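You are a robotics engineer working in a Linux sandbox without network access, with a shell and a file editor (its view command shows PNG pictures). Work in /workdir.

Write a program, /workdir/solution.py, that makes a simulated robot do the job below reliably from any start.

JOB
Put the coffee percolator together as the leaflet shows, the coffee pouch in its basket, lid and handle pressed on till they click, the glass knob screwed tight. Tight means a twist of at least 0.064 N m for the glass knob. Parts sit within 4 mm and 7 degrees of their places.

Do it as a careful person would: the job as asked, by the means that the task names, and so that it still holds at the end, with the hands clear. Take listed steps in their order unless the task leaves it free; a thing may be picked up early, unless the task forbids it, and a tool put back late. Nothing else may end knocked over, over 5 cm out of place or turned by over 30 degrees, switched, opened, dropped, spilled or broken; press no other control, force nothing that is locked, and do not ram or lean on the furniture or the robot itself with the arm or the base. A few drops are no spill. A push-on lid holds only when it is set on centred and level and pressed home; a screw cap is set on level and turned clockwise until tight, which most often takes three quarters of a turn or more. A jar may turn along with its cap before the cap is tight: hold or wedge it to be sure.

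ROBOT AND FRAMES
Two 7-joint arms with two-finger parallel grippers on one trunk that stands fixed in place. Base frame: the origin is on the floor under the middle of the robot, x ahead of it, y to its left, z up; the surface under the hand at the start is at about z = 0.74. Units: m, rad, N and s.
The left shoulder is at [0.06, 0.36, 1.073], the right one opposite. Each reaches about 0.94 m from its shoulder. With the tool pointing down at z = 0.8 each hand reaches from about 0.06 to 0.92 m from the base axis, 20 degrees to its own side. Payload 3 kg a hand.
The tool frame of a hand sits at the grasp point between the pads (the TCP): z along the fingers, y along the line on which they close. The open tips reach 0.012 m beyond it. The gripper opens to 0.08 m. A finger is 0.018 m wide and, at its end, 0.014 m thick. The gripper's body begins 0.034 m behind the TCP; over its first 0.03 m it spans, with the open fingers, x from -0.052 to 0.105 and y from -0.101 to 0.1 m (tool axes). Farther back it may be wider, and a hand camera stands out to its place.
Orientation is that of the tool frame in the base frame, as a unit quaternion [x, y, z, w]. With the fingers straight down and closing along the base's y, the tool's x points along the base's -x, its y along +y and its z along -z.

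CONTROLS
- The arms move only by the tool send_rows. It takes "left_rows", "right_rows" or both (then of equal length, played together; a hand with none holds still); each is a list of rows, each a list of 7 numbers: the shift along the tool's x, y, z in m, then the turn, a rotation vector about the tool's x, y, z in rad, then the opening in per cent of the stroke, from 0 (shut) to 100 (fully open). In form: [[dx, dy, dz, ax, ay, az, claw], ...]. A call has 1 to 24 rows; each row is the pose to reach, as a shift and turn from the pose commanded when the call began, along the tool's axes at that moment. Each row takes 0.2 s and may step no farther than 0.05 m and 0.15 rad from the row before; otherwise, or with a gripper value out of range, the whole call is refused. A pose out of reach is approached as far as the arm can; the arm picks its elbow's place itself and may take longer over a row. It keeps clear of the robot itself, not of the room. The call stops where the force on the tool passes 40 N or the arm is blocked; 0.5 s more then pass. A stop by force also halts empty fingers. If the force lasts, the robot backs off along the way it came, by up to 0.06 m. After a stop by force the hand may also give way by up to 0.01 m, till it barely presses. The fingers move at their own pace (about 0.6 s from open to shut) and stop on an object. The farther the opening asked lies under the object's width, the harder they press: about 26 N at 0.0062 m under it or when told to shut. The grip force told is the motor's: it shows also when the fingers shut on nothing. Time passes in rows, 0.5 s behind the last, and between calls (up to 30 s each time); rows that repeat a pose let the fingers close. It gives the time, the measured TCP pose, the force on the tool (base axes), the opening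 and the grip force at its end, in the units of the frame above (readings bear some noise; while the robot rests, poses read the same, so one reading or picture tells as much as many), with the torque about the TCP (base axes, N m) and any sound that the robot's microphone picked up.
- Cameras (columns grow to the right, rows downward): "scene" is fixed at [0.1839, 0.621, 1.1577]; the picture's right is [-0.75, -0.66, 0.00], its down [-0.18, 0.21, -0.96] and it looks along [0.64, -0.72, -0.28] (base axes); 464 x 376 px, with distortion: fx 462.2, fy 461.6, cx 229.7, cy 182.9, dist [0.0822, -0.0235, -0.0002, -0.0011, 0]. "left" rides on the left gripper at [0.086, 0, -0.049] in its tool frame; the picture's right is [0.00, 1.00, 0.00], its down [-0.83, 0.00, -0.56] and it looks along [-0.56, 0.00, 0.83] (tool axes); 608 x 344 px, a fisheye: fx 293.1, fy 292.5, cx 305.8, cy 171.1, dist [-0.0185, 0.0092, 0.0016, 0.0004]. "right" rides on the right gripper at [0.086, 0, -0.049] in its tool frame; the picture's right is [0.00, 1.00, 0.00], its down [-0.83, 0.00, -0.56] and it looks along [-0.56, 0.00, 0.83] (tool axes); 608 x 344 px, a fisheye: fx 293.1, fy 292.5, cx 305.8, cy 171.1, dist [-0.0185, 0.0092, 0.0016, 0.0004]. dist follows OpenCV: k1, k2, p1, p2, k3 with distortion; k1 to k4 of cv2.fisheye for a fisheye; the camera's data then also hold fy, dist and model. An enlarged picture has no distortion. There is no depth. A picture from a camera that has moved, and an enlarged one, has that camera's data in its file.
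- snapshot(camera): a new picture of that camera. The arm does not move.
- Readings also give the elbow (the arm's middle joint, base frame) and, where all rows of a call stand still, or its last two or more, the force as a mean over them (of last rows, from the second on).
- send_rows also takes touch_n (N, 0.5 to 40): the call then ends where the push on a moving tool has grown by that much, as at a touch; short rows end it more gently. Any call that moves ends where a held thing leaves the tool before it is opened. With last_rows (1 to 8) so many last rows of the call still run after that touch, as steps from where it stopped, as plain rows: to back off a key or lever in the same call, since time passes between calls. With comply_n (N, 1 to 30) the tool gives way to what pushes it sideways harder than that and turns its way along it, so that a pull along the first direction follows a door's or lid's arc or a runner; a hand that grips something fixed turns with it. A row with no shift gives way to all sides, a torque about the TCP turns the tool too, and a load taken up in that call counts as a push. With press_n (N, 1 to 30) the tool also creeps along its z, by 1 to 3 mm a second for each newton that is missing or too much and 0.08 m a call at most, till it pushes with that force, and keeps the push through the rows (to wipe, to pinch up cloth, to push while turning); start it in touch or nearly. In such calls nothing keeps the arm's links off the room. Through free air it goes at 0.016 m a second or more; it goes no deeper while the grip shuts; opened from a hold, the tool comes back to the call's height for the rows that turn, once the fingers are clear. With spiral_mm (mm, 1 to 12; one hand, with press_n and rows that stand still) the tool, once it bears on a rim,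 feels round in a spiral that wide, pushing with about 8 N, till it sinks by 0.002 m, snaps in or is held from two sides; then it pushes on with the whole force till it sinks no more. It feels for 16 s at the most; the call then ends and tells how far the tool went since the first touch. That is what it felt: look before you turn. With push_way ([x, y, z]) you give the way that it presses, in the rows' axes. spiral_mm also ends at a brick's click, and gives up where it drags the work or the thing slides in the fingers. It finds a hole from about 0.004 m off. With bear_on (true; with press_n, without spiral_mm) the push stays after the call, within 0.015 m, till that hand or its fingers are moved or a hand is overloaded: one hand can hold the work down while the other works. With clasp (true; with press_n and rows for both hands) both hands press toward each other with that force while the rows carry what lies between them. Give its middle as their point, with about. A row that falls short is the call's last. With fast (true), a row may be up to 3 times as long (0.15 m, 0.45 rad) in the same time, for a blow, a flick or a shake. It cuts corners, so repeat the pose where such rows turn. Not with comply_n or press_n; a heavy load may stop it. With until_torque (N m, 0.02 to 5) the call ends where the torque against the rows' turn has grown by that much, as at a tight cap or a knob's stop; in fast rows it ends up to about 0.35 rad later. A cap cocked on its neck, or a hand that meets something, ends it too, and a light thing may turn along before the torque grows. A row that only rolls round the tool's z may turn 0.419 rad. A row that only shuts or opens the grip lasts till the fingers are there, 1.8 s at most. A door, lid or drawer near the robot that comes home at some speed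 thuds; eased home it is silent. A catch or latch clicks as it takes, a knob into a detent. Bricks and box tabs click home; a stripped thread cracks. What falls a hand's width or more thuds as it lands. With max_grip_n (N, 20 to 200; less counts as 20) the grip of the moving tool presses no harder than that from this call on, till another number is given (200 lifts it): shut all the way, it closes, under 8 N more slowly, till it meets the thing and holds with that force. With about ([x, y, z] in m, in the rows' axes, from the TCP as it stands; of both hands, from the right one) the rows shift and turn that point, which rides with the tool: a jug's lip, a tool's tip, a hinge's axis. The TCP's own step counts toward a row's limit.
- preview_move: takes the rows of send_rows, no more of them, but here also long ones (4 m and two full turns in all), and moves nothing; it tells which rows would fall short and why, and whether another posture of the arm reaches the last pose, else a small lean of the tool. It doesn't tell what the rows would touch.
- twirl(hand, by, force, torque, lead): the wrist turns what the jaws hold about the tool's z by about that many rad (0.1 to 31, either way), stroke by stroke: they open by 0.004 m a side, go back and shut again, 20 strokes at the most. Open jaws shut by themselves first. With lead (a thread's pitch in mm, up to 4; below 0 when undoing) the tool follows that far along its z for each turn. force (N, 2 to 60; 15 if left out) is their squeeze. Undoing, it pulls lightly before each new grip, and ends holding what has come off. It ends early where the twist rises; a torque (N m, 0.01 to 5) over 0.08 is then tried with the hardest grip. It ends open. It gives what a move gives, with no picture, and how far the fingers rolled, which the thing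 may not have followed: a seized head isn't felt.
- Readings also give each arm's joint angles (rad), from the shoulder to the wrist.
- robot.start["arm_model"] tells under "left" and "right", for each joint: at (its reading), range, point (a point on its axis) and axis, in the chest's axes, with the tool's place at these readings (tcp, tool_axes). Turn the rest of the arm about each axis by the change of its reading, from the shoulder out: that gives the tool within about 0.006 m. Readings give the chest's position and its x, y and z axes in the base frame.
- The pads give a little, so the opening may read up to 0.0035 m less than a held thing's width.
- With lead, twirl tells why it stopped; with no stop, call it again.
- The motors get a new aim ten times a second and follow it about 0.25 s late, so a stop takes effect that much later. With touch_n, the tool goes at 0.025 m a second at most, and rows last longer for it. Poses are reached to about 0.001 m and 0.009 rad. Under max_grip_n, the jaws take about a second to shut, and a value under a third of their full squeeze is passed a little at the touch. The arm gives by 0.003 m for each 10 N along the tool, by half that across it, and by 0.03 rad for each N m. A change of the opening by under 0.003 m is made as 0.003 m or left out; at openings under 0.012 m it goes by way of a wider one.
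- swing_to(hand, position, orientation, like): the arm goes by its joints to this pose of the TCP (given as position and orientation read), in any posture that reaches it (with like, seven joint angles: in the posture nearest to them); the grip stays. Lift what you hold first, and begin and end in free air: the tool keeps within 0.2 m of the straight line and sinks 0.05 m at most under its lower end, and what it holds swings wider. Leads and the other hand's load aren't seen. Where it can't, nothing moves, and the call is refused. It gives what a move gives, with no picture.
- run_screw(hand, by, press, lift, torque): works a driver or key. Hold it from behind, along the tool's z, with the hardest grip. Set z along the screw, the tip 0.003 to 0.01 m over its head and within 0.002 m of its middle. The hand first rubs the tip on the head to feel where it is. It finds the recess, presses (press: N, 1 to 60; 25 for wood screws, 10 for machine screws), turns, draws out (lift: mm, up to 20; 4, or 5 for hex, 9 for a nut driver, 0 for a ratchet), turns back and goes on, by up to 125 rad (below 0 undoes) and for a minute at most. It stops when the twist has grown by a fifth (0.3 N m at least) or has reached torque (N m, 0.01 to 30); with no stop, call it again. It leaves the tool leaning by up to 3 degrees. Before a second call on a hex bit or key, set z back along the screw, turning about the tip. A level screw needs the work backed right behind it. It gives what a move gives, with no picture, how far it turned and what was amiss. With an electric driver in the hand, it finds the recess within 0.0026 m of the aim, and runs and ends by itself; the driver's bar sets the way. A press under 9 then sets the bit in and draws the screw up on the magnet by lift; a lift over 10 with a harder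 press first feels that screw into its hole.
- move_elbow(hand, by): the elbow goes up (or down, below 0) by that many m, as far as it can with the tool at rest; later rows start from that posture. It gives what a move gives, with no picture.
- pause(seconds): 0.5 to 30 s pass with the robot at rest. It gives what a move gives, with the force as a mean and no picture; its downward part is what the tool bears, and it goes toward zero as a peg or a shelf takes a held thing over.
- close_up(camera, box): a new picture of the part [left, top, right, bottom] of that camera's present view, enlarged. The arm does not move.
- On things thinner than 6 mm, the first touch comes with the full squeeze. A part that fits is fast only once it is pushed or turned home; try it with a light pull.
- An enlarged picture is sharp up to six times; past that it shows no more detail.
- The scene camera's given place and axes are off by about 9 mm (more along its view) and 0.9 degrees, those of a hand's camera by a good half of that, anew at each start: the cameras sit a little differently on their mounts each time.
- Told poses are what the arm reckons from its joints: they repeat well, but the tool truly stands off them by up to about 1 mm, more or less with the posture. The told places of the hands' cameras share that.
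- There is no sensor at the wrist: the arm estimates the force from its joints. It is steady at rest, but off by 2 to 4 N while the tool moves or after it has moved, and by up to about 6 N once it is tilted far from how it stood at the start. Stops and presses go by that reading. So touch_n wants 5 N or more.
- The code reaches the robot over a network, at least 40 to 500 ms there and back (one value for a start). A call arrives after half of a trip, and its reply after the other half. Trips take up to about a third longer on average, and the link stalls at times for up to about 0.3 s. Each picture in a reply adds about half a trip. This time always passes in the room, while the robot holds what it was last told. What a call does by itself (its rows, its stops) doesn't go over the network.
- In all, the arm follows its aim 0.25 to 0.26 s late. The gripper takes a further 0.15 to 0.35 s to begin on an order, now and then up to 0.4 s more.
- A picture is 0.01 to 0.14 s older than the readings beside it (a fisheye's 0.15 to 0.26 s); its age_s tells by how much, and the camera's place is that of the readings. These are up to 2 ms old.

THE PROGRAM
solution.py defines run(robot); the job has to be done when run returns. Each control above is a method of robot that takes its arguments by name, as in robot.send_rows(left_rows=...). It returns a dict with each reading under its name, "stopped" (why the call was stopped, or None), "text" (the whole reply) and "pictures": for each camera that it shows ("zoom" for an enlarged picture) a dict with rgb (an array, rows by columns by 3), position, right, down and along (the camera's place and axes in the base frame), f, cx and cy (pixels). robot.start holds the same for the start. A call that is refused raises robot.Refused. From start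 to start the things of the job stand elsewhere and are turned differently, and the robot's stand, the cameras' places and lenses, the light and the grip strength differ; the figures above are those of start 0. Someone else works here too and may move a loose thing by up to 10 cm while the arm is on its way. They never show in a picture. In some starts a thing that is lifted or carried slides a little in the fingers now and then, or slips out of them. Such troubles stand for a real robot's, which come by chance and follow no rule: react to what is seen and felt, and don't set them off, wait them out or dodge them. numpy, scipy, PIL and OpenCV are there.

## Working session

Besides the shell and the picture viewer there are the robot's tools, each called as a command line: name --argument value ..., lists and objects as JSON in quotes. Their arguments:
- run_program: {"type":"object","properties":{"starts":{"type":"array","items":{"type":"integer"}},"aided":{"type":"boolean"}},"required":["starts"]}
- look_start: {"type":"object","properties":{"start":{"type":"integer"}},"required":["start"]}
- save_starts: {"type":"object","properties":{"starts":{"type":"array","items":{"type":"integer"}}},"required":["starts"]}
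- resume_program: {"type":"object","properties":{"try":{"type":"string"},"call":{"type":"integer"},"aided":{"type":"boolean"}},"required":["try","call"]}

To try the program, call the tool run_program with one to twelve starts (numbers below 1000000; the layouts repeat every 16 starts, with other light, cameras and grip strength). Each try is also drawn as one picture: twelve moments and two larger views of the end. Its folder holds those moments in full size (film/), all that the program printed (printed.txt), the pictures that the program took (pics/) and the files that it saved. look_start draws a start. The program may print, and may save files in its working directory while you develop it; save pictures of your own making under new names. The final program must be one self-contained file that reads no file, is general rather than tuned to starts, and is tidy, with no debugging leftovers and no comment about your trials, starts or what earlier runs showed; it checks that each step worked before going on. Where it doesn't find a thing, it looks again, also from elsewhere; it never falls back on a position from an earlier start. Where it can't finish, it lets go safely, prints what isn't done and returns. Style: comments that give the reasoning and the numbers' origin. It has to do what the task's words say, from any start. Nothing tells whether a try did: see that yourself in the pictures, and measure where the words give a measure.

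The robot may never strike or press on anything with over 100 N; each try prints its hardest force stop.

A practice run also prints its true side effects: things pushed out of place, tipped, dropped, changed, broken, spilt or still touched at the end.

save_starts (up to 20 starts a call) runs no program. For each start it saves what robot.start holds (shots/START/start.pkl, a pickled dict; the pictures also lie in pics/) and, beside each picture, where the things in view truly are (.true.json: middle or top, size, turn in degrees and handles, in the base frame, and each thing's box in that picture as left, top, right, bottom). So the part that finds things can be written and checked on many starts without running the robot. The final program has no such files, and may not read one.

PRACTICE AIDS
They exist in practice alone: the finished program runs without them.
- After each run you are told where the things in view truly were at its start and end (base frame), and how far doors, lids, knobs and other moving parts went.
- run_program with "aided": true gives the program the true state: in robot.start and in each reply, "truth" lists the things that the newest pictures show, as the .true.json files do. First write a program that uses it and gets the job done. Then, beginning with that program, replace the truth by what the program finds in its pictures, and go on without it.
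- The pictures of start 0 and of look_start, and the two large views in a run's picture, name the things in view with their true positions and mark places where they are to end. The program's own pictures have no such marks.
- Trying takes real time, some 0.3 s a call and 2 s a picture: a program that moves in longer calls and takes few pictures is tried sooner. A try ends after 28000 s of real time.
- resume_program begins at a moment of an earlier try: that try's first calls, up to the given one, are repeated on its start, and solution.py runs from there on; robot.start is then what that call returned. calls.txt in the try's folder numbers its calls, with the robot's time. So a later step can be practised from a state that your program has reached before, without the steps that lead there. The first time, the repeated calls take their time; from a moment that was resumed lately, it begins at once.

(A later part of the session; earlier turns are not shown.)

run_program --starts '[3,4,6,7,8,9,10,11,12,13,14,15]' --aided true

```text
start 3: the program ran to its end; ended at 924 s after 425 calls; force stops 0; side effects: none; picture: runs/026_start3/film.png
truly, at the start (base frame, m): percolator pot middle [0.779, 0.019, 0.809], turned 57.0 degrees; pump stem middle [0.604, -0.047, 0.811], turned 18.0 degrees; basket spring middle [0.625, 0.034, 0.749], turned -47.0 degrees; coffee basket middle [0.629, 0.247, 0.76], turned -44.0 degrees; coffee pouch middle [0.795, 0.218, 0.753], turned 143.0 degrees; spreader plate middle [0.705, -0.161, 0.748], turned -9.0 degrees; percolator lid middle [0.762, -0.299, 0.756], turned -98.0 degrees; glass knob middle [0.896, -0.346, 0.756], turned 52.0 degrees; wooden handle middle [0.707, -0.429, 0.753], turned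 -19.0 degrees
truly, at the end (base frame, m): percolator pot middle [0.718, -0.023, 0.809], turned -104.0 degrees; pump stem middle [0.717, -0.024, 0.815], turned 122.0 degrees; basket spring middle [0.717, -0.024, 0.815], turned 59.0 degrees; coffee basket middle [0.717, -0.024, 0.844], turned 51.0 degrees; coffee pouch middle [0.716, -0.023, 0.84], turned -125.0 degrees; spreader plate middle [0.717, -0.024, 0.872], turned -154.0 degrees; percolator lid middle [0.718, -0.025, 0.887], turned -143.0 degrees; glass knob middle [0.718, -0.025, 0.913], turned -166.0 degrees; wooden handle middle [0.697, -0.108, 0.817], turned -105.0 degrees; burner grate middle [0.735, 0.728, 0.965], turned 0.0 degrees; burner cap middle [0.734, 0.728, 0.954], turned 0.0 degrees
truly, parts that move: red gift box left inner wall turns from 90 (shut) to 0 (open) degrees: -0 at the start, -0 to -0 on the way, -0 at the end; red gift box left wall top turns from 90 (shut) to 0 (open) degrees: -0 at the start, -0 to -0 on the way, -0 at the end; red gift box left outer wall turns from 90 (shut) to 0 (open) degrees: -0 at the start, -0 to -0 on the way, -0 at the end; red gift box left back ear turns from 90 (shut) to 0 (open) degrees: 0 at the start, 0 to 0 on the way, 0 at the end; red gift box left front ear turns from 90 (shut) to 0 (open) degrees: -0 at the start, -0 to -0 on the way, -0 at the end
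The percolator is put together.

start 4: the program ran to its end; ended at 802 s after 400 calls; force stops 0; side effects: none; picture: runs/026_start4/film.png
truly, at the start (base frame, m): percolator pot middle [0.781, -0.215, 0.809], turned -10.0 degrees; pump stem middle [0.863, 0.062, 0.811], turned -56.0 degrees; basket spring middle [0.59, -0.131, 0.749], turned -64.0 degrees; coffee basket middle [0.747, 0.126, 0.76], turned 137.0 degrees; coffee pouch middle [0.663, -0.021, 0.753], turned -105.0 degrees; spreader plate middle [0.595, -0.246, 0.748], turned 136.0 degrees; percolator lid middle [0.742, -0.4, 0.756], turned -24.0 degrees; glass knob middle [0.746, -0.534, 0.756], turned -154.0 degrees; wooden handle middle [0.616, -0.552, 0.753], turned -5.0 degrees
truly, at the end (base frame, m): percolator pot middle [0.622, 0.102, 0.809], turned -92.0 degrees; pump stem middle [0.621, 0.101, 0.815], turned 102.0 degrees; basket spring middle [0.622, 0.1, 0.815], turned 145.0 degrees; coffee basket middle [0.621, 0.101, 0.844], turned 111.0 degrees; coffee pouch middle [0.619, 0.101, 0.84], turned -158.0 degrees; spreader plate middle [0.621, 0.101, 0.872], turned 175.0 degrees; percolator lid middle [0.622, 0.1, 0.887], turned 25.0 degrees; glass knob middle [0.622, 0.1, 0.913], turned 95.0 degrees; wooden handle middle [0.62, 0.014, 0.817], turned -109.0 degrees; burner grate middle [0.735, 0.628, 0.965], turned 0.0 degrees; burner cap middle [0.734, 0.628, 0.954], turned 0.0 degrees
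truly, parts that move: red gift box left inner wall turns from 90 (shut) to 0 (open) degrees: -0 at the start, -0 to -0 on the way, -0 at the end; red gift box left wall top turns from 90 (shut) to 0 (open) degrees: -0 at the start, -0 to -0 on the way, -0 at the end; red gift box left outer wall turns from 90 (shut) to 0 (open) degrees: -0 at the start, -0 to -0 on the way, -0 at the end; red gift box left back ear turns from 90 (shut) to 0 (open) degrees: 0 at the start, 0 to 0 on the way, 0 at the end; red gift box left front ear turns from 90 (shut) to 0 (open) degrees: -0 at the start, -0 to -0 on the way, -0 at the end
The percolator is put together.

start 6: the program ran to its end; ended at 898 s after 472 calls; force stops 1, the hardest at 40 N; side effects: none; picture: runs/026_start6/film.png
truly, at the start (base frame, m): percolator pot middle [0.671, 0.03, 0.809], turned 85.0 degrees; pump stem middle [0.792, -0.066, 0.811], turned -2.0 degrees; basket spring middle [0.775, 0.097, 0.749], turned 19.0 degrees; coffee basket middle [0.646, 0.275, 0.76], turned 10.0 degrees; coffee pouch middle [0.762, 0.289, 0.753], turned 131.0 degrees; spreader plate middle [0.669, -0.404, 0.748], turned -159.0 degrees; percolator lid middle [0.743, -0.27, 0.756], turned -96.0 degrees; glass knob middle [0.699, -0.148, 0.756], turned -117.0 degrees; wooden handle middle [0.863, -0.189, 0.753], turned -135.0 degrees
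truly, at the end (base frame, m): percolator pot middle [0.684, 0.043, 0.809], turned -105.0 degrees; basket spring middle [0.682, 0.04, 0.815], turned -155.0 degrees; coffee basket middle [0.683, 0.041, 0.844], turned 76.0 degrees; coffee pouch middle [0.681, 0.041, 0.84], turned 174.0 degrees; spreader plate middle [0.683, 0.041, 0.872], turned 137.0 degrees; percolator lid middle [0.683, 0.041, 0.887], turned -174.0 degrees; glass knob middle [0.683, 0.041, 0.913], turned -82.0 degrees; wooden handle middle [0.661, -0.042, 0.817], turned -129.0 degrees; burner grate middle [0.735, 0.728, 0.965], turned 0.0 degrees; burner cap middle [0.734, 0.728, 0.954], turned 0.0 degrees
truly, parts that move: red gift box left inner wall turns from 90 (shut) to 0 (open) degrees: -0 at the start, -0 to -0 on the way, -0 at the end; red gift box left wall top turns from 90 (shut) to 0 (open) degrees: -0 at the start, -0 to -0 on the way, -0 at the end; red gift box left outer wall turns from 90 (shut) to 0 (open) degrees: -0 at the start, -0 to -0 on the way, -0 at the end; red gift box left front ear turns from 90 (shut) to 0 (open) degrees: -0 at the start, -0 to -0 on the way, -0 at the end; red gift box left back ear turns from 90 (shut) to 0 (open) degrees: 0 at the start, 0 to 0 on the way, 0 at the end
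Trouble: the spring is not in the fingers.
Trouble: the pouch is not in the fingers.
Trouble: the handle is not in the fingers.
The percolator is put together.

start 7: the program ran to its end; ended at 1251 s after 625 calls; force stops 0; side effects: none; picture: runs/026_start7/film.png
truly, at the start (base frame, m): percolator pot middle [0.782, -0.105, 0.809], turned -79.0 degrees; pump stem middle [0.856, 0.126, 0.811], turned -125.0 degrees; basket spring middle [0.722, 0.105, 0.749], turned 158.0 degrees; coffee basket middle [0.704, 0.195, 0.76], turned -118.0 degrees; coffee pouch middle [0.602, 0.075, 0.753], turned 88.0 degrees; spreader plate middle [0.781, -0.289, 0.748], turned -136.0 degrees; percolator lid middle [0.735, -0.471, 0.756], turned -158.0 degrees; glass knob middle [0.627, -0.324, 0.756], turned 131.0 degrees; wooden handle middle [0.624, -0.14, 0.753], turned -53.0 degrees
truly, at the end (base frame, m): percolator pot middle [0.673, -0.012, 0.809], turned -103.0 degrees; pump stem middle [0.672, -0.014, 0.815], turned 111.0 degrees; basket spring middle [0.673, -0.014, 0.815], turned 148.0 degrees; coffee basket middle [0.672, -0.014, 0.844], turned 86.0 degrees; coffee pouch middle [0.671, -0.014, 0.84], turned 42.0 degrees; spreader plate middle [0.672, -0.014, 0.872], turned -42.0 degrees; percolator lid middle [0.672, -0.014, 0.887], turned -45.0 degrees; glass knob middle [0.672, -0.014, 0.913], turned 47.0 degrees; wooden handle middle [0.624, -0.14, 0.753], turned -53.0 degrees; burner grate middle [0.735, 0.728, 0.965], turned 0.0 degrees; burner cap middle [0.734, 0.728, 0.954], turned 0.0 degrees
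truly, parts that move: red gift box left inner wall turns from 90 (shut) to 0 (open) degrees: -0 at the start, -0 to -0 on the way, -0 at the end; red gift box left wall top turns from 90 (shut) to 0 (open) degrees: -0 at the start, -0 to -0 on the way, -0 at the end; red gift box left outer wall turns from 90 (shut) to 0 (open) degrees: -0 at the start, -0 to -0 on the way, -0 at the end; red gift box left back ear turns from 90 (shut) to 0 (open) degrees: 0 at the start, 0 to 0 on the way, 0 at the end; red gift box left lid wing turns from 90 (shut) to 0 (open) degrees: 0 at the start, 0 to 0 on the way, 0 at the end; red gift box left front ear turns from 90 (shut) to 0 (open) degrees: -0 at the start, -0 to -0 on the way, -0 at the end
Trouble: no hand gets at the handle.
Trouble: no hand gets at the handle.
Trouble: no hand gets at the handle.
Trouble: no hand gets at the handle.
Trouble: no hand gets at the handle.
Trouble: no hand gets at the handle.
Trouble: no hand gets at the handle.
Trouble: no hand gets at the handle.
Trouble: no hand gets at the handle.
Trouble: no hand gets at the handle.
Trouble: no hand gets at the handle.
Trouble: no hand gets at the handle.
Not fitted: handle.

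start 8: the program ran to its end; ended at 1066 s after 501 calls; force stops 0; side effects: none; picture: runs/026_start8/film.png
truly, at the start (base frame, m): percolator pot middle [0.694, -0.003, 0.809], turned -66.0 degrees; pump stem middle [0.793, 0.163, 0.811], turned 123.0 degrees; basket spring middle [0.827, -0.158, 0.749], turned -172.0 degrees; coffee basket middle [0.679, 0.17, 0.76], turned -93.0 degrees; coffee pouch middle [0.841, 0.29, 0.753], turned -142.0 degrees; spreader plate middle [0.629, -0.295, 0.748], turned 71.0 degrees; percolator lid middle [0.796, -0.316, 0.756], turned -66.0 degrees; glass knob middle [0.574, -0.155, 0.756], turned -77.0 degrees; wooden handle middle [0.737, -0.502, 0.753], turned -33.0 degrees
truly, at the end (base frame, m): percolator pot middle [0.645, 0.001, 0.809], turned -72.0 degrees; pump stem middle [0.646, -0.001, 0.815], turned 13.0 degrees; basket spring middle [0.627, 0.039, 0.751], turned -153.0 degrees; coffee basket middle [0.631, 0.181, 0.76], turned -29.0 degrees; coffee pouch middle [0.841, 0.29, 0.753], turned -142.0 degrees; spreader plate middle [0.629, -0.295, 0.748], turned 71.0 degrees; percolator lid middle [0.796, -0.316, 0.756], turned -66.0 degrees; glass knob middle [0.574, -0.155, 0.756], turned -77.0 degrees; wooden handle middle [0.737, -0.502, 0.753], turned -33.0 degrees; burner grate middle [0.735, 0.728, 0.965], turned 0.0 degrees; burner cap middle [0.734, 0.728, 0.954], turned 0.0 degrees
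Trouble: the spring is not in the fingers.
Trouble: the spring is not where it was seen.
Trouble: the basket is not in the fingers.
Trouble: no hand gets at the spring.
Trouble: no hand gets at the spring.
Trouble: no hand gets at the spring.
Trouble: no hand gets at the spring.
Trouble: no hand gets at the spring.
Trouble: no hand gets at the spring.
Trouble: no hand gets at the spring.
Trouble: no hand gets at the spring.
Trouble: no hand gets at the spring.
Not fitted: spring, basket, pouch, plate, lid, knob, handle.

start 9: the program ran to its end; ended at 878 s after 389 calls; force stops 0; side effects: none; picture: runs/026_start9/film.png
truly, at the start (base frame, m): percolator pot middle [0.788, 0.045, 0.809], turned -9.0 degrees; pump stem middle [0.828, -0.211, 0.811], turned -37.0 degrees; basket spring middle [0.792, 0.174, 0.749], turned -135.0 degrees; coffee basket middle [0.717, 0.289, 0.76], turned -127.0 degrees; coffee pouch middle [0.622, 0.029, 0.753], turned -172.0 degrees; spreader plate middle [0.617, -0.071, 0.748], turned -87.0 degrees; percolator lid middle [0.67, -0.409, 0.756], turned 93.0 degrees; glass knob middle [0.794, -0.382, 0.756], turned -103.0 degrees; wooden handle middle [0.697, -0.196, 0.753], turned 131.0 degrees
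truly, at the end (base frame, m): percolator pot middle [0.632, 0.154, 0.809], turned -85.0 degrees; pump stem middle [0.632, 0.153, 0.815], turned 6.0 degrees; basket spring middle [0.632, 0.152, 0.815], turned 61.0 degrees; coffee basket middle [0.632, 0.153, 0.844], turned 20.0 degrees; coffee pouch middle [0.631, 0.153, 0.84], turned 177.0 degrees; spreader plate middle [0.633, 0.153, 0.872], turned 123.0 degrees; percolator lid middle [0.632, 0.152, 0.887], turned 151.0 degrees; glass knob middle [0.632, 0.152, 0.913], turned 133.0 degrees; wooden handle middle [0.64, 0.066, 0.817], turned -101.0 degrees; burner grate middle [0.735, 0.728, 0.965], turned 0.0 degrees; burner cap middle [0.734, 0.728, 0.954], turned 0.0 degrees
truly, parts that move: red gift box left inner wall turns from 90 (shut) to 0 (open) degrees: -0 at the start, -0 to -0 on the way, -0 at the end; red gift box left wall top turns from 90 (shut) to 0 (open) degrees: -0 at the start, -0 to -0 on the way, -0 at the end; red gift box left outer wall turns from 90 (shut) to 0 (open) degrees: -0 at the start, -0 to -0 on the way, -0 at the end; red gift box left front ear turns from 90 (shut) to 0 (open) degrees: -0 at the start, -0 to -0 on the way, -0 at the end; red gift box left back ear turns from 90 (shut) to 0 (open) degrees: 0 at the start, 0 to 0 on the way, 0 at the end
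The percolator is put together.

start 10: the program ran to its end; ended at 919 s after 441 calls; force stops 0; side effects: none; picture: runs/026_start10/film.png
truly, at the start (base frame, m): percolator pot middle [0.77, -0.089, 0.809], turned -21.0 degrees; pump stem middle [0.667, 0.201, 0.811], turned 175.0 degrees; basket spring middle [0.796, 0.277, 0.749], turned -8.0 degrees; coffee basket middle [0.595, 0.006, 0.76], turned -7.0 degrees; coffee pouch middle [0.774, 0.165, 0.753], turned -74.0 degrees; spreader plate middle [0.601, -0.358, 0.748], turned 35.0 degrees; percolator lid middle [0.741, -0.312, 0.756], turned 13.0 degrees; glass knob middle [0.706, -0.439, 0.756], turned 26.0 degrees; wooden handle middle [0.843, -0.36, 0.753], turned -71.0 degrees
truly, at the end (base frame, m): percolator pot middle [0.615, -0.042, 0.809], turned -105.0 degrees; pump stem middle [0.614, -0.044, 0.815], turned -22.0 degrees; basket spring middle [0.614, -0.045, 0.815], turned 146.0 degrees; coffee basket middle [0.613, -0.044, 0.844], turned -159.0 degrees; coffee pouch middle [0.613, -0.043, 0.84], turned 75.0 degrees; spreader plate middle [0.613, -0.044, 0.872], turned 53.0 degrees; percolator lid middle [0.615, -0.044, 0.887], turned 27.0 degrees; glass knob middle [0.615, -0.044, 0.913], turned -129.0 degrees; wooden handle middle [0.592, -0.127, 0.817], turned -100.0 degrees; burner grate middle [0.735, 0.728, 0.965], turned 0.0 degrees; burner cap middle [0.734, 0.728, 0.954], turned 0.0 degrees
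truly, parts that move: red gift box left inner wall turns from 90 (shut) to 0 (open) degrees: -0 at the start, -0 to -0 on the way, -0 at the end; red gift box left wall top turns from 90 (shut) to 0 (open) degrees: -0 at the start, -0 to -0 on the way, -0 at the end; red gift box left outer wall turns from 90 (shut) to 0 (open) degrees: -0 at the start, -0 to -0 on the way, -0 at the end; red gift box left back ear turns from 90 (shut) to 0 (open) degrees: 0 at the start, 0 to 0 on the way, 0 at the end; red gift box left front ear turns from 90 (shut) to 0 (open) degrees: -0 at the start, -0 to -0 on the way, -0 at the end; red gift box left lid wing turns from 90 (shut) to 0 (open) degrees: 0 at the start, 0 to 0 on the way, 0 at the end
Trouble: the left hand met something on its way down.
The percolator is put together.

start 11: the program ran to its end; ended at 823 s after 466 calls; force stops 0; side effects: none; picture: runs/026_start11/film.png
truly, at the start (base frame, m): percolator pot middle [0.777, -0.155, 0.809], turned -9.0 degrees; pump stem middle [0.851, 0.008, 0.811], turned -28.0 degrees; basket spring middle [0.74, -0.023, 0.749], turned -3.0 degrees; coffee basket middle [0.695, 0.085, 0.76], turned -8.0 degrees; coffee pouch middle [0.706, 0.256, 0.753], turned 151.0 degrees; spreader plate middle [0.571, -0.196, 0.748], turned -48.0 degrees; percolator lid middle [0.733, -0.318, 0.756], turned -154.0 degrees; glass knob middle [0.861, -0.426, 0.756], turned 158.0 degrees; wooden handle middle [0.695, -0.451, 0.753], turned -102.0 degrees
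truly, at the end (base frame, m): percolator pot middle [0.627, 0.005, 0.809], turned -104.0 degrees; pump stem middle [0.627, 0.003, 0.815], turned 134.0 degrees; basket spring middle [0.627, 0.002, 0.815], turned -149.0 degrees; coffee basket middle [0.627, 0.003, 0.844], turned -108.0 degrees; coffee pouch middle [0.625, 0.002, 0.84], turned -61.0 degrees; spreader plate middle [0.627, 0.003, 0.872], turned -43.0 degrees; percolator lid middle [0.627, 0.003, 0.887], turned -134.0 degrees; glass knob middle [0.627, 0.003, 0.913], turned -10.0 degrees; wooden handle middle [0.606, -0.08, 0.817], turned -106.0 degrees; burner grate middle [0.735, 0.728, 0.965], turned 0.0 degrees; burner cap middle [0.734, 0.728, 0.954], turned 0.0 degrees
truly, parts that move: red gift box left inner wall turns from 90 (shut) to 0 (open) degrees: -0 at the start, -0 to -0 on the way, -0 at the end; red gift box left wall top turns from 90 (shut) to 0 (open) degrees: -0 at the start, -0 to -0 on the way, -0 at the end; red gift box left lid wing turns from 90 (shut) to 0 (open) degrees: 0 at the start, 0 to 0 on the way, 0 at the end; red gift box left back ear turns from 90 (shut) to 0 (open) degrees: 0 at the start, 0 to 0 on the way, 0 at the end; red gift box left outer wall turns from 90 (shut) to 0 (open) degrees: -0 at the start, -0 to -0 on the way, -0 at the end; red gift box left front ear turns from 90 (shut) to 0 (open) degrees: -0 at the start, -0 to -0 on the way, -0 at the end
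Trouble: no hand gets at the spring.
The percolator is put together.

start 12: the program ran to its end; ended at 733 s after 386 calls; force stops 0; side effects: none; picture: runs/026_start12/film.png
truly, at the start (base frame, m): percolator pot middle [0.688, -0.04, 0.809], turned -155.0 degrees; pump stem middle [0.595, 0.155, 0.811], turned -50.0 degrees; basket spring middle [0.626, 0.231, 0.749], turned 160.0 degrees; coffee basket middle [0.758, 0.133, 0.76], turned 94.0 degrees; coffee pouch middle [0.635, 0.335, 0.753], turned -78.0 degrees; spreader plate middle [0.609, -0.261, 0.748], turned -60.0 degrees; percolator lid middle [0.742, -0.259, 0.756], turned 8.0 degrees; glass knob middle [0.828, -0.348, 0.756], turned -91.0 degrees; wooden handle middle [0.571, -0.377, 0.753], turned -91.0 degrees
truly, at the end (base frame, m): percolator pot middle [0.684, -0.039, 0.809], turned -106.0 degrees; pump stem middle [0.684, -0.042, 0.815], turned -102.0 degrees; basket spring middle [0.684, -0.043, 0.815], turned 102.0 degrees; coffee basket middle [0.683, -0.042, 0.844], turned 40.0 degrees; coffee pouch middle [0.682, -0.043, 0.84], turned 150.0 degrees; spreader plate middle [0.684, -0.041, 0.872], turned 97.0 degrees; percolator lid middle [0.683, -0.042, 0.887], turned 165.0 degrees; glass knob middle [0.683, -0.042, 0.913], turned -107.0 degrees; wooden handle middle [0.66, -0.124, 0.817], turned -104.0 degrees; burner grate middle [0.735, 0.728, 0.965], turned 0.0 degrees; burner cap middle [0.734, 0.728, 0.954], turned 0.0 degrees
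truly, parts that move: red gift box left inner wall turns from 90 (shut) to 0 (open) degrees: -0 at the start, -0 to -0 on the way, -0 at the end; red gift box left wall top turns from 90 (shut) to 0 (open) degrees: -0 at the start, -0 to -0 on the way, -0 at the end
The percolator is put together.

start 13: the program ran to its end; ended at 727 s after 412 calls; force stops 0; side effects: none; picture: runs/026_start13/film.png
truly, at the start (base frame, m): percolator pot middle [0.741, -0.049, 0.809], turned 119.0 degrees; pump stem middle [0.751, 0.122, 0.811], turned 140.0 degrees; basket spring middle [0.629, 0.168, 0.749], turned -16.0 degrees; coffee basket middle [0.687, 0.298, 0.76], turned -138.0 degrees; coffee pouch middle [0.872, 0.16, 0.753], turned -165.0 degrees; spreader plate middle [0.642, -0.35, 0.748], turned 174.0 degrees; percolator lid middle [0.797, -0.258, 0.756], turned 176.0 degrees; glass knob middle [0.582, -0.098, 0.756], turned -134.0 degrees; wooden handle middle [0.752, -0.383, 0.753], turned -6.0 degrees
truly, at the end (base frame, m): percolator pot middle [0.652, 0.013, 0.809], turned -87.0 degrees; pump stem middle [0.653, 0.012, 0.815], turned -177.0 degrees; basket spring middle [0.652, 0.012, 0.815], turned 73.0 degrees; coffee basket middle [0.653, 0.012, 0.844], turned -107.0 degrees; coffee pouch middle [0.654, 0.013, 0.84], turned -127.0 degrees; spreader plate middle [0.653, 0.012, 0.872], turned 81.0 degrees; percolator lid middle [0.652, 0.011, 0.887], turned 76.0 degrees; glass knob middle [0.652, 0.011, 0.913], turned -89.0 degrees; wooden handle middle [0.657, -0.075, 0.817], turned -108.0 degrees; burner grate middle [0.735, 0.728, 0.965], turned 0.0 degrees
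truly, parts that move: red gift box left inner wall turns from 90 (shut) to 0 (open) degrees: -0 at the start, -0 to -0 on the way, -0 at the end; red gift box left wall top turns from 90 (shut) to 0 (open) degrees: -0 at the start, -0 to -0 on the way, -0 at the end; red gift box left outer wall turns from 90 (shut) to 0 (open) degrees: -0 at the start, -0 to -0 on the way, -0 at the end; red gift box left back ear turns from 90 (shut) to 0 (open) degrees: 0 at the start, 0 to 0 on the way, 0 at the end
Trouble: no hand gets at the knob.
The percolator is put together.

start 14: the program ran to its end; ended at 804 s after 438 calls; force stops 0; side effects: none; picture: runs/026_start14/film.png
truly, at the start (base frame, m): percolator pot middle [0.765, -0.029, 0.809], turned -72.0 degrees; pump stem middle [0.606, -0.149, 0.811], turned -22.0 degrees; basket spring middle [0.845, 0.28, 0.749], turned 140.0 degrees; coffee basket middle [0.67, 0.211, 0.76], turned -153.0 degrees; coffee pouch middle [0.808, 0.178, 0.753], turned -161.0 degrees; spreader plate middle [0.707, -0.311, 0.748], turned 41.0 degrees; percolator lid middle [0.837, -0.339, 0.756], turned -90.0 degrees; glass knob middle [0.697, -0.46, 0.756], turned 6.0 degrees; wooden handle middle [0.796, -0.426, 0.753], turned -36.0 degrees
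truly, at the end (base frame, m): percolator pot middle [0.649, 0.0, 0.809], turned -104.0 degrees; pump stem middle [0.648, -0.003, 0.815], turned -139.0 degrees; basket spring middle [0.648, -0.004, 0.815], turned -12.0 degrees; coffee basket middle [0.647, -0.004, 0.844], turned 62.0 degrees; coffee pouch middle [0.648, -0.005, 0.84], turned 45.0 degrees; spreader plate middle [0.647, -0.003, 0.872], turned 119.0 degrees; percolator lid middle [0.649, -0.003, 0.887], turned -9.0 degrees; glass knob middle [0.649, -0.003, 0.913], turned -82.0 degrees; wooden handle middle [0.628, -0.086, 0.817], turned -103.0 degrees; burner grate middle [0.735, 0.728, 0.965], turned 0.0 degrees; burner cap middle [0.734, 0.728, 0.954], turned 0.0 degrees
truly, parts that move: red gift box left inner wall turns from 90 (shut) to 0 (open) degrees: -0 at the start, -0 to -0 on the way, -0 at the end; red gift box left wall top turns from 90 (shut) to 0 (open) degrees: -0 at the start, -0 to -0 on the way, -0 at the end; red gift box left outer wall turns from 90 (shut) to 0 (open) degrees: -0 at the start, -0 to -0 on the way, -0 at the end; red gift box left back ear turns from 90 (shut) to 0 (open) degrees: 0 at the start, 0 to 0 on the way, 0 at the end; red gift box left front ear turns from 90 (shut) to 0 (open) degrees: -0 at the start, -0 to -0 on the way, -0 at the end; red gift box left lid wing turns from 90 (shut) to 0 (open) degrees: 0 at the start, 0 to 0 on the way, 0 at the end
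The percolator is put together.

start 15: the program ran to its end; ended at 1353 s after 705 calls; force stops 1, the hardest at 40 N; side effects: none; picture: runs/026_start15/film.png
truly, at the start (base frame, m): percolator pot middle [0.658, -0.363, 0.809], turned 75.0 degrees; pump stem middle [0.792, 0.07, 0.811], turned -55.0 degrees; basket spring middle [0.719, -0.024, 0.749], turned 48.0 degrees; coffee basket middle [0.597, 0.127, 0.76], turned -150.0 degrees; coffee pouch middle [0.648, 0.255, 0.753], turned 82.0 degrees; spreader plate middle [0.823, -0.296, 0.748], turned -110.0 degrees; percolator lid middle [0.83, -0.447, 0.756], turned -37.0 degrees; glass knob middle [0.737, -0.117, 0.756], turned -11.0 degrees; wooden handle middle [0.855, -0.029, 0.753], turned -143.0 degrees
truly, at the end (base frame, m): percolator pot middle [0.648, 0.003, 0.809], turned -104.0 degrees; pump stem middle [0.648, 0.001, 0.815], turned 23.0 degrees; basket spring middle [0.649, 0.002, 0.815], turned 7.0 degrees; coffee basket middle [0.649, 0.001, 0.844], turned -25.0 degrees; coffee pouch middle [0.649, 0.003, 0.84], turned 147.0 degrees; spreader plate middle [0.648, 0.001, 0.872], turned -175.0 degrees; percolator lid middle [0.648, 0.001, 0.887], turned -91.0 degrees; glass knob middle [0.648, 0.001, 0.913], turned -16.0 degrees; wooden handle middle [0.855, -0.029, 0.753], turned -143.0 degrees; burner grate middle [0.735, 0.678, 0.965], turned 0.0 degrees; burner cap middle [0.734, 0.678, 0.954], turned 0.0 degrees
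truly, parts that move: red gift box left inner wall turns from 90 (shut) to 0 (open) degrees: -0 at the start, -0 to -0 on the way, -0 at the end; red gift box left wall top turns from 90 (shut) to 0 (open) degrees: -0 at the start, -0 to -0 on the way, -0 at the end; red gift box left back ear turns from 90 (shut) to 0 (open) degrees: 0 at the start, 0 to 0 on the way, 0 at the end
Trouble: no hand gets at the spring.
Trouble: the spring is not where it was seen.
Trouble: the lid is not in the fingers.
Trouble: no hand gets at the handle.
Trouble: no hand gets at the handle.
Trouble: no hand gets at the handle.
Trouble: no hand gets at the handle.
Trouble: no hand gets at the handle.
Trouble: no hand gets at the handle.
Trouble: no hand gets at the handle.
Trouble: no hand gets at the handle.
Trouble: no hand gets at the handle.
Trouble: no hand gets at the handle.
Trouble: no hand gets at the handle.
Trouble: no hand gets at the handle.
Not fitted: handle.
```

```bash
cd /workdir && for s in 7 8 15; do echo "######## $s"; grep -E "survey|Trouble|picked|set down|=== FIT|left the tool|passed|see find " runs/026_start$s/dev.txt | cut -c1-260 | awk '!/Trouble: no hand/ || n++<3' | head -62; done
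```

```text
######## 7
[17 34s] survey front 0.529 yaw -78 pot 0.63 (0.783,-0.110) lid 0.95 (0.734,-0.474) basket 0.57 (0.697,0.197) stem 0.52 (0.842,0.124) pouch 0.64 (0.596,0.083) plate 0.87 (0.781,-0.292) knob 0.95 (0.624,-0.325) handle 0.55 (0.625,-0.141) spring 0.60 (0.723,0.10
[42 90s]   see find pot m0.76 at [ 0.782  -0.1067  0.74  ] moved [0.  0.2 0. ] lean 0.0 err [-0.3  0.3  0. ] tilt 0
[45 96s] picked pot right tilt0 roll-3 yaw4 cost0.5 hold [  0.1  54.2 124.8]
[50 106s] set down at [ 0.6595 -0.0625  0.9172]
[89 190s] survey front 0.530 yaw -84 pot 0.73 (0.660,-0.015) lid 0.95 (0.736,-0.472) basket 0.80 (0.703,0.195) stem 0.67 (0.855,0.127) pouch 0.55 (0.600,0.076) plate 0.88 (0.781,-0.290) knob 0.90 (0.627,-0.324) handle 0.68 (0.624,-0.140) spring 0.52 (0.722,0.1
[89 190s] === FIT stem
[95 210s]   see find stem m0.84 at [0.8544 0.127  0.74  ] moved [-0.5  0.3 -0. ] lean 0.0 err [-1.6  1.  -0. ] tilt 0
[98 217s] picked stem left* tilt18 roll0 yaw-16 cost8.2 hold [ 42.1   0.5 128.3]
[103 225s] set down at [0.8103 0.1501 0.9248]
[107 230s]   see find stem m0.85 at [0.8101 0.1504 0.74  ] moved [0.7 0.2 0. ] lean 0.0 err [-0.9  1.4  0. ] tilt 0
[111 237s] picked stem left tilt0 roll0 yaw-16 cost1.1 hold [  0.1   0.3 132.4]
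[130 270s] === FIT spring
[134 278s]   see find spring m0.92 at [0.7225 0.1052 0.74  ] moved [ 0.4 -0.3 -0. ] lean 0.0 err [ 0.5  0.2 -0.5] tilt 0
[137 284s] picked spring left tilt0 roll0 yaw-126 cost3.5 hold [ 0.3  0.4 13.9]
[155 309s] === FIT basket
[160 320s]   see find basket m0.89 at [0.7035 0.1955 0.74  ] moved [0.7 0.2 0. ] lean 0.0 err [-0.5  0.5  0. ] tilt 0
[163 326s] picked basket left tilt0 roll0 yaw16 cost0.2 hold [-0.1  0.  32. ]
[183 357s] === FIT pouch
[189 370s]   see find pouch m0.74 at [0.6012 0.0766 0.74  ] moved [1.1 0.4 0. ] lean 0.0 err [-0.8  1.6  0. ] tilt 0
[192 377s] picked pouch left* tilt26 roll0 yaw-43 cost9.3 hold [ 8.5 -0.5 18.2]
[197 388s] set down at [0.7657 0.0755 0.8084]
[201 395s]   see find pouch m0.83 at [0.7654 0.0738 0.74  ] moved [-0.1 -1.2  0. ] lean 0.0 err [-0.6  0.8  0. ] tilt 0
[204 402s] picked pouch left tilt0 roll0 yaw-157 cost1.3 hold [ 0.6  0.1 17.4]
[223 425s] === FIT plate
[230 444s]   see find plate m0.62 at [ 0.781  -0.2893  0.74  ] moved [-0.1  0.8  0. ] lean 0.0 err [ 0.  -0.3  0. ] tilt 0
[233 450s] picked plate right tilt0 roll0 yaw6 cost0.0 hold [ 0.1  0.1 17.1]
[250 473s] === FIT lid
[255 484s]   see find lid m0.79 at [ 0.7355 -0.4712  0.74  ] moved [-0.4  0.5  0. ] lean 0.0 err [ 0.5 -0.2  0. ] tilt 0
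[258 491s] picked lid right tilt0 roll0 yaw-9 cost0.0 hold [-0.2  0.1 34.9]
[278 522s] === FIT knob
[283 532s]   see find knob m0.96 at [ 0.6266 -0.3247  0.74  ] moved [-0.1 -0.5  0. ] lean 0.0 err [-0.4 -0.7  0.5] tilt 0
[287 539s] picked knob right tilt0 roll0 yaw4 cost0.0 hold [-0.4  0.3 21.6]
[410 764s] === FIT handle
[410 764s] Trouble: no hand gets at the handle.
[428 804s] survey front 0.531 yaw -102 pot 0.57 (0.672,-0.013) handle 0.69 (0.624,-0.140)
[428 804s] === FIT handle
[428 804s] Trouble: no hand gets at the handle.
[445 842s] survey front 0.530 yaw -102 pot 0.58 (0.672,-0.013) handle 0.67 (0.624,-0.140)
[445 842s] === FIT handle
[445 842s] Trouble: no hand gets at the handle.
[462 881s] survey front 0.531 yaw -102 pot 0.59 (0.672,-0.013) handle 0.89 (0.625,-0.141)
[462 881s] === FIT handle
[479 920s] survey front 0.530 yaw -102 pot 0.58 (0.672,-0.013) handle 0.92 (0.625,-0.141)
[479 920s] === FIT handle
[496 958s] survey front 0.530 yaw -102 pot 0.58 (0.672,-0.013) handle 0.92 (0.625,-0.141)
[496 958s] === FIT handle
[513 996s] survey front 0.531 yaw -102 pot 0.57 (0.672,-0.013) handle 0.67 (0.626,-0.141)
[513 996s] === FIT handle
[518 1008s]   see find handle m0.29 at [ 0.5975 -0.1055  0.7503] moved [-0.8  0.5 -1.7] lean 2.2 err [ 1.  -0.7 -0.2] tilt 89
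[518 1008s]   see find handle m0.60 at [ 0.6517 -0.176   0.7522] moved [-1.2  0.9  0.2] lean 0.6 err [ 0.7 -0.3 -0.2] tilt 89
[536 1048s] survey front 0.530 yaw -102 pot 0.57 (0.672,-0.013) handle 0.84 (0.625,-0.141)
[536 1048s] === FIT handle
[553 1086s] survey front 0.530 yaw -102 pot 0.57 (0.672,-0.013) handle 0.85 (0.625,-0.141)
[553 1086s] === FIT handle
[570 1125s] survey front 0.530 yaw -102 pot 0.59 (0.672,-0.013) handle 0.63 (0.626,-0.141)
[570 1125s] === FIT handle
[575 1137s]   see find handle m0.27 at [ 0.5975 -0.1059  0.7502] moved [-0.6  0.2 -1.8] lean 2.3 err [ 1.  -1.1 -0.2] tilt 89
[575 1137s]   see find handle m0.63 at [ 0.6516 -0.1761  0.7522] moved [-1.4  0.6  0.2] lean 0.8 err [ 0.6 -0.5 -0.2] tilt 89
[593 1177s] survey front 0.530 yaw -102 pot 0.57 (0.672,-0.013) handle 0.70 (0.625,-0.142)
[593 1177s] === FIT handle
[598 1188s]   see find handle m0.30 at [ 0.5975 -0.1055  0.7503] moved [-0.7  0.6 -1.7] lean 2.2 err [ 1.  -0.7 -0.2] tilt 89
[598 1188s]   see find handle m0.62 at [ 0.6517 -0.1761  0.7521] moved [-0.9  1.   0.1] lean 0.4 err [ 0.7 -0.5 -0.2] tilt 89
######## 8
[17 32s] survey front 0.532 yaw -64 pot 0.76 (0.697,-0.005) lid 0.95 (0.799,-0.319) basket 0.83 (0.679,0.170) stem 0.71 (0.792,0.163) pouch 0.74 (0.840,0.290) plate 0.84 (0.629,-0.296) knob 0.75 (0.576,-0.156) handle 0.74 (0.739,-0.505) spring 0.66 (0.833,-0.1
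[78 158s] survey front 0.530 yaw -64 pot 0.71 (0.695,-0.005) lid 0.97 (0.796,-0.316) basket 0.80 (0.679,0.170) stem 0.74 (0.793,0.163) pouch 0.70 (0.841,0.290) plate 0.82 (0.629,-0.296) knob 0.75 (0.575,-0.156) handle 0.72 (0.738,-0.503) spring 0.58 (0.828,-0.
[78 158s] === FIT stem
[84 176s]   see find stem m0.88 at [0.7928 0.1641 0.74  ] moved [-0.4  1.2  0. ] lean 0.0 err [-0.2  1.1  0. ] tilt 0
[87 182s] picked stem left tilt0 roll0 yaw-15 cost0.1 hold [  0.5   0.  132.8]
[101 209s] === FIT spring
[108 228s]   see find spring m0.93 at [ 0.8276 -0.1586  0.74  ] moved [ 0.  -0.1 -0. ] lean 0.0 err [ 0.6 -0.6 -0.5] tilt 0
[112 235s] picked spring right* tilt18 roll0 yaw15 cost7.6 hold [ 4.6 -0.3 14.8]
[117 242s] set down at [ 0.7945 -0.1641  0.8051]
[121 248s]   see find spring m0.93 at [ 0.7957 -0.1644  0.74  ] moved [ 0.5  0.2 -0. ] lean 0.0 err [ 0.7 -0.4 -0.5] tilt 0
[124 253s] picked spring right tilt0 roll0 yaw-0 cost0.7 hold [-0.2 -0.2 14. ]
[125 259s]   send r {} [0.684  0.0174 0.924 ] F [-0.4, -0.1, -1.2] w 0.0 heard: thud stopped in row 24 (right hand): the held thing left the tool
[125 259s] Trouble: the spring is not in the fingers.
[143 298s] survey front 0.530 yaw -66 pot 0.71 (0.695,-0.005) lid 0.96 (0.796,-0.316) basket 0.83 (0.679,0.170) pouch 0.74 (0.841,0.290) plate 0.83 (0.628,-0.296) knob 0.74 (0.573,-0.154) handle 0.75 (0.738,-0.503) spring 0.71 (0.725,0.143) LIES
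[149 318s]   see find pot m0.77 at [ 0.6956 -0.0041  0.74  ] moved [0.4 0.6 0. ] lean 0.0 err [0.8 0.7 0. ] tilt 0
[153 325s] picked pot left tilt0 roll-3 yaw-30 cost0.5 hold [ -0.3  54.2 125.5]
[158 338s] set down at [ 0.6201 -0.0406  0.9169]
[158 338s] === FIT spring
[163 347s]   see find basket m0.62 at [0.6793 0.1706 0.74  ] moved [0.6 0.4 0. ] lean 0.0 err [0.3 0.6 0. ] tilt 0
[166 353s] picked basket left tilt0 roll0 yaw-2 cost1.1 hold [ 0.3 -0.1 31.6]
[171 361s] set down at [0.6597 0.1799 0.8208]
[176 369s]   see find spring m0.26 at [0.7249 0.131  0.7485] moved [-6.5 -6.6  1. ] lean 7.9 err [ 85.3 111.2 -11.5] tilt 1
[176 369s]   see find spring m0.19 at [0.7237 0.1525 0.74  ] moved [-1.4  9.2  0. ] lean 0.0 err [ 90.7 127.5 -10.5] tilt 1
[176 369s]   see find spring m0.21 at [0.7172 0.1524 0.7473] moved [ 0.  12.  -0.2] lean 2.8 err [ 92.3 130.  -11.5] tilt 1
[176 369s]   see find spring m0.26 at [0.7059 0.1227 0.7481] moved [-13.8 -14.1   0.5] lean 5.2 err [ 77.9 104.5 -11.5] tilt 1
[176 369s]   see find spring m0.25 at [0.7209 0.1481 0.7474] moved [-2.8 13.1 -0.1] lean 1.5 err [ 89.2 131.5 -11.5] tilt 1
[176 369s]   see find spring m0.20 at [0.7182 0.1199 0.7475] moved [ -9.9 -15.5  -0. ] lean 5.6 err [ 81.5 102.5 -11.5] tilt 1
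[176 369s]   see find spring m0.25 at [0.7286 0.138  0.7483] moved [-3.1  0.1  0.8] lean 6.9 err [ 88.7 117.9 -11.5] tilt 1
[176 369s]   see find spring m0.31 at [0.7324 0.1536 0.7487] moved [-1.1 11.7  1.2] lean 8.7 err [ 91.2 130.4 -11.5] tilt 1
[176 369s]   see find spring m0.21 at [0.7335 0.1596 0.7483] moved [ 0.4 13.4  0.8] lean 5.4 err [ 92.5 132.  -11.5] tilt 1
[176 369s]   see find spring m0.25 at [0.7171 0.1384 0.7469] moved [-13.5 -11.4  -0.6] lean 6.1 err [ 79.2 106.6 -11.5] tilt 1
[176 369s]   see find spring m0.25 at [0.7223 0.1559 0.7481] moved [-4.3  4.2  0.6] lean 6.9 err [ 87.  122.7 -11.5] tilt 1
[176 369s]   see find spring m0.20 at [0.7102 0.135  0.7477] moved [-12.1 -16.3   0.2] lean 4.7 err [ 80.7 102.3 -11.5] tilt 1
[176 369s]   see find spring m0.26 at [0.7128 0.146  0.7465] moved [-5.9 -2.8 -1. ] lean 9.4 err [ 86.9 116.3 -11.5] tilt 1
[176 369s]   see find spring m0.31 at [0.7146 0.1533 0.7463] moved [-2.2  8.5 -1.2] lean 9.6 err [ 89.7 126.1 -11.5] tilt 1
[176 369s] Trouble: the spring is not where it was seen.
[193 404s] survey front 0.530 yaw -68 pot 0.73 (0.645,-0.000) lid 0.98 (0.796,-0.316) basket 0.87 (0.660,0.180) pouch 0.71 (0.841,0.290) plate 0.83 (0.628,-0.296) knob 0.75 (0.574,-0.156) handle 0.76 (0.738,-0.502) spring 0.67 (0.703,0.156) LIES
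[199 424s]   see find pot m0.78 at [ 0.6455 -0.0005  0.74  ] moved [ 0.1 -0.3  0. ] lean 0.0 err [-0.3  0.3  0. ] tilt 0
[202 430s] picked pot left tilt0 roll3 yaw-32 cost0.5 hold [  0.  -54.1 125.5]
[208 444s] set down at [0.6704 0.0416 0.9171]
[208 444s] === FIT spring
[212 450s]   see find basket m0.89 at [0.6599 0.1801 0.74  ] moved [0.2 0.5 0. ] lean 0.0 err [-0.1  1.1  0. ] tilt 0
[216 457s] picked basket left tilt0 roll0 yaw13 cost1.2 hold [ 0.2 -0.2 32.5]
[217 459s]   send l {} [0.63   0.1805 0.7875] F [1.1, -1.1, 0.6] w 0.0 stopped in row 10 (left hand): the held thing left the tool;
[217 459s] Trouble: the basket is not in the fingers.
[234 493s] survey front 0.530 yaw -68 pot 0.75 (0.646,0.000) lid 0.97 (0.796,-0.317) basket 0.88 (0.630,0.181) pouch 0.72 (0.840,0.290) plate 0.85 (0.628,-0.296) knob 0.71 (0.574,-0.156) handle 0.74 (0.737,-0.502) spring 0.73 (0.980,-0.124) LIES
[239 507s]   see find pot m0.68 at [0.6458 0.     0.74  ] moved [ 0.1 -0.4  0. ] lean 0.0 err [-0.  -0.1  0. ] tilt 0
[242 513s] picked pot right tilt0 roll-3 yaw32 cost0.5 hold [ -0.1  55.4 125.3]
[248 522s] set down at [ 0.6711 -0.0427  0.9167]
[248 522s] === FIT spring
[248 522s] Trouble: no hand gets at the spring.
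[266 560s] survey front 0.530 yaw -68 pot 0.73 (0.647,-0.002) lid 0.97 (0.796,-0.317) basket 0.80 (0.630,0.182) pouch 0.68 (0.841,0.290) plate 0.84 (0.628,-0.296) knob 0.71 (0.575,-0.156) handle 0.76 (0.738,-0.503) spring 0.73 (0.980,-0.124) LIES
[272 579s]   see find pot m0.78 at [ 0.6469 -0.0012  0.74  ] moved [ 0.   0.4 -0. ] lean 0.0 err [ 0.1  0.6 -0. ] tilt 0
[275 585s] picked pot left tilt0 roll3 yaw-32 cost0.5 hold [ -0.5 -54.8 124.9]
[280 593s] set down at [0.6697 0.042  0.9165]
[280 593s] === FIT spring
[280 593s] Trouble: no hand gets at the spring.
[296 625s] survey front 0.530 yaw -68 pot 0.74 (0.645,0.002) lid 0.97 (0.796,-0.317) basket 0.89 (0.630,0.181) pouch 0.75 (0.841,0.290) plate 0.85 (0.628,-0.296) knob 0.75 (0.575,-0.156) handle 0.78 (0.738,-0.503) spring 0.73 (0.980,-0.124) LIES
[301 639s]   see find pot m0.68 at [0.6449 0.0018 0.74  ] moved [ 0.3 -0.1  0. ] lean 0.0 err [ 0.2 -0.4  0. ] tilt 0
[304 645s] picked pot right tilt0 roll-3 yaw32 cost0.5 hold [  0.2  55.6 125.7]
[309 653s] set down at [ 0.6714 -0.0417  0.9277]
[309 653s] === FIT spring
######## 15
[17 31s] survey front 0.531 yaw 74 pot 0.71 (0.655,-0.365) lid 0.98 (0.828,-0.451) basket 0.72 (0.600,0.122) stem 0.70 (0.792,0.066) pouch 0.57 (0.648,0.249) plate 0.91 (0.821,-0.299) knob 0.93 (0.739,-0.120) handle 0.53 (0.853,-0.034) spring 0.49 (0.723,-0.02
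[42 79s]   see find pot m0.84 at [ 0.6585 -0.3614  0.74  ] moved [-0.2 -0.3  0. ] lean 0.0 err [-0.  -0.3  0. ] tilt 0
[45 84s] picked pot right tilt0 roll3 yaw-0 cost0.5 hold [  0.4 -54.3 124.7]
[50 94s] set down at [0.6297 0.0326 0.916 ]
[89 171s] survey front 0.532 yaw 76 pot 0.76 (0.631,-0.015) lid 0.99 (0.830,-0.448) basket 0.77 (0.598,0.126) stem 0.72 (0.793,0.069) pouch 0.54 (0.648,0.255) plate 0.92 (0.824,-0.296) knob 0.98 (0.737,-0.117) handle 0.58 (0.854,-0.031) spring 0.55 (0.720,-0.0
[89 171s] === FIT stem
[95 190s]   see find stem m0.81 at [0.7928 0.0699 0.74  ] moved [-0.3  0.6  0. ] lean 0.0 err [ 0.8 -0.1  0. ] tilt 0
[98 196s] picked stem left tilt0 roll0 yaw-22 cost1.6 hold [ -0.2   0.  131.8]
[112 222s] === FIT spring
[112 222s] Trouble: no hand gets at the spring.
[129 256s] survey front 0.532 yaw 76 pot 0.73 (0.631,-0.015) lid 0.96 (0.830,-0.448) basket 0.77 (0.598,0.126) pouch 0.60 (0.648,0.255) plate 0.94 (0.824,-0.296) knob 0.98 (0.737,-0.117) handle 0.55 (0.855,-0.032) spring 0.55 (0.720,-0.026)
[135 273s]   see find pot m0.67 at [ 0.6307 -0.0151  0.74  ] moved [ 0.1  0.3 -0. ] lean 0.0 err [ 0.3 -0.1 -0. ] tilt 0
[138 278s] picked pot left tilt0 roll3 yaw-33 cost0.5 hold [  0.2 -55.7 125.1]
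[144 286s] set down at [0.6423 0.0088 0.9176]
[144 286s] === FIT spring
[152 305s]   see find spring m0.26 at [ 0.7348 -0.0322  0.74  ] moved [15.2 -6.7 -0. ] lean 0.0 err [38.8 44.8 -0.5] tilt 0
[152 305s] Trouble: the spring is not where it was seen.
[170 343s] survey front 0.532 yaw 74 pot 0.70 (0.616,-0.031) lid 0.99 (0.830,-0.448) basket 0.81 (0.598,0.126) pouch 0.60 (0.648,0.255) plate 0.95 (0.824,-0.296) knob 0.98 (0.737,-0.117) handle 0.62 (0.856,-0.030) spring 0.47 (0.696,-0.077)
[176 363s]   see find pot m0.71 at [ 0.6164 -0.0301  0.74  ] moved [-0.   0.5 -0. ] lean 0.0 err [ 0.9 -0.1 -0. ] tilt 0
[179 368s] picked pot left tilt0 roll3 yaw-35 cost0.5 hold [ -0.3 -54.9 124.8]
[184 380s] set down at [0.6708 0.0409 0.9154]
[184 380s] === FIT spring
[192 399s]   see find spring m0.92 at [ 0.6959 -0.079   0.74  ] moved [ 0.2 -1.7 -0. ] lean 0.0 err [-0.1 -2.  -0.5] tilt 0
[195 405s] picked spring right* tilt26 roll0 yaw114 cost11.7 hold [ 7.5 -0.4 15.6]
[200 412s] set down at [ 0.6746 -0.1657  0.8068]
[205 423s]   see find spring m0.95 at [ 0.6746 -0.1634  0.74  ] moved [-1.3  1.3  0. ] lean 0.0 err [-0.4 -0.4 -0.5] tilt 0
[208 429s] picked spring right tilt0 roll0 yaw-27 cost1.2 hold [ 0.  -0.1 13.8]
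[228 454s] === FIT basket
[235 471s]   see find basket m0.49 at [0.5979 0.1266 0.74  ] moved [0.1 0.3 0. ] lean 0.0 err [ 0.9 -0.4  0. ] tilt 0
[238 477s] picked basket left tilt0 roll0 yaw-68 cost0.2 hold [ 0.5 -0.3 31.4]
[257 500s] === FIT pouch
[263 511s]   see find pouch m0.80 at [0.6485 0.2552 0.74  ] moved [0.2 0.6 0. ] lean 0.0 err [0.5 0.2 0. ] tilt 0
[266 517s] picked pouch left tilt0 roll0 yaw-10 cost0.0 hold [ 0.3  0.1 17.3]
[284 537s] === FIT plate
[291 554s]   see find plate m0.81 at [ 0.8223 -0.2963  0.74  ] moved [-1.5 -0.2  0. ] lean 0.0 err [-0.7 -0.3  0. ] tilt 0
[294 559s] picked plate right tilt0 roll0 yaw5 cost0.9 hold [-0.2  0.3 17.7]
[314 581s] === FIT lid
[319 592s]   see find lid m0.86 at [ 0.83   -0.4474  0.74  ] moved [-0.2  0.5  0. ] lean 0.0 err [-0.  -0.4  0. ] tilt 0
[322 598s] picked lid right tilt0 roll0 yaw-7 cost1.2 hold [ 1.2 -0.1 33.7]
[323 600s]   send r {} [ 0.7985 -0.3731  0.7838] F [-1.8, 1.4, 0.3] w 0.0 stopped in row 7 (right hand): the held thing left the tool;
[323 600s] Trouble: the lid is not in the fingers.
[325 602s]   send r {} [ 0.7983 -0.373   0.7843] F [-1.0, -0.1, 0.1] w 0.0224 stopped in row 1 (right hand): the force on the tool passed 
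[341 637s] survey front 0.532 yaw 78 pot 0.77 (0.646,0.000) lid 0.98 (0.817,-0.413) knob 0.99 (0.737,-0.118) handle 0.56 (0.854,-0.031)
[341 637s] === FIT lid
[345 647s]   see find lid m0.85 at [ 0.8171 -0.4122  0.74  ] moved [-0.4  0.7  0. ] lean 0.0 err [ 0.1 -0.2  0. ] tilt 0
[348 652s] picked lid right tilt0 roll0 yaw-4 cost0.4 hold [-0.4  0.3 33.8]
[368 680s] === FIT knob
[372 686s]   see find knob m0.98 at [ 0.7369 -0.1176  0.74  ] moved [ 0.1 -0.   0. ] lean 0.0 err [-0.1 -0.6  0.5] tilt 0
[375 693s] picked knob right tilt0 roll0 yaw125 cost0.5 hold [-0.1 -0.1 21.1]
[473 850s] === FIT handle
[478 859s]   see find handle m0.40 at [ 0.8865 -0.005   0.7524] moved [-2.6 -2.2  0.4] lean 1.0 err [-3.9 -3.4 -0.2] tilt 89
[478 859s]   see find handle m0.79 at [ 0.8186 -0.0569  0.7521] moved [-0.5  1.7  0.1] lean 1.1 err [-0.9 -0.8 -0.2] tilt 89
[478 859s] Trouble: no hand gets at the handle.
[496 898s] survey front 0.532 yaw -104 pot 0.64 (0.648,0.001) handle 0.39 (0.857,-0.032)
[496 898s] === FIT handle
[496 898s] Trouble: no hand gets at the handle.
[513 934s] survey front 0.532 yaw -104 pot 0.63 (0.648,0.001) handle 0.42 (0.846,-0.017)
[513 934s] === FIT handle
[530 969s] survey front 0.532 yaw -104 pot 0.66 (0.648,0.001) handle 0.40 (0.857,-0.032)
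[530 969s] === FIT handle
[547 1005s] survey front 0.532 yaw -104 pot 0.63 (0.648,0.001) handle 0.42 (0.858,-0.034)
[547 1005s] === FIT handle
```

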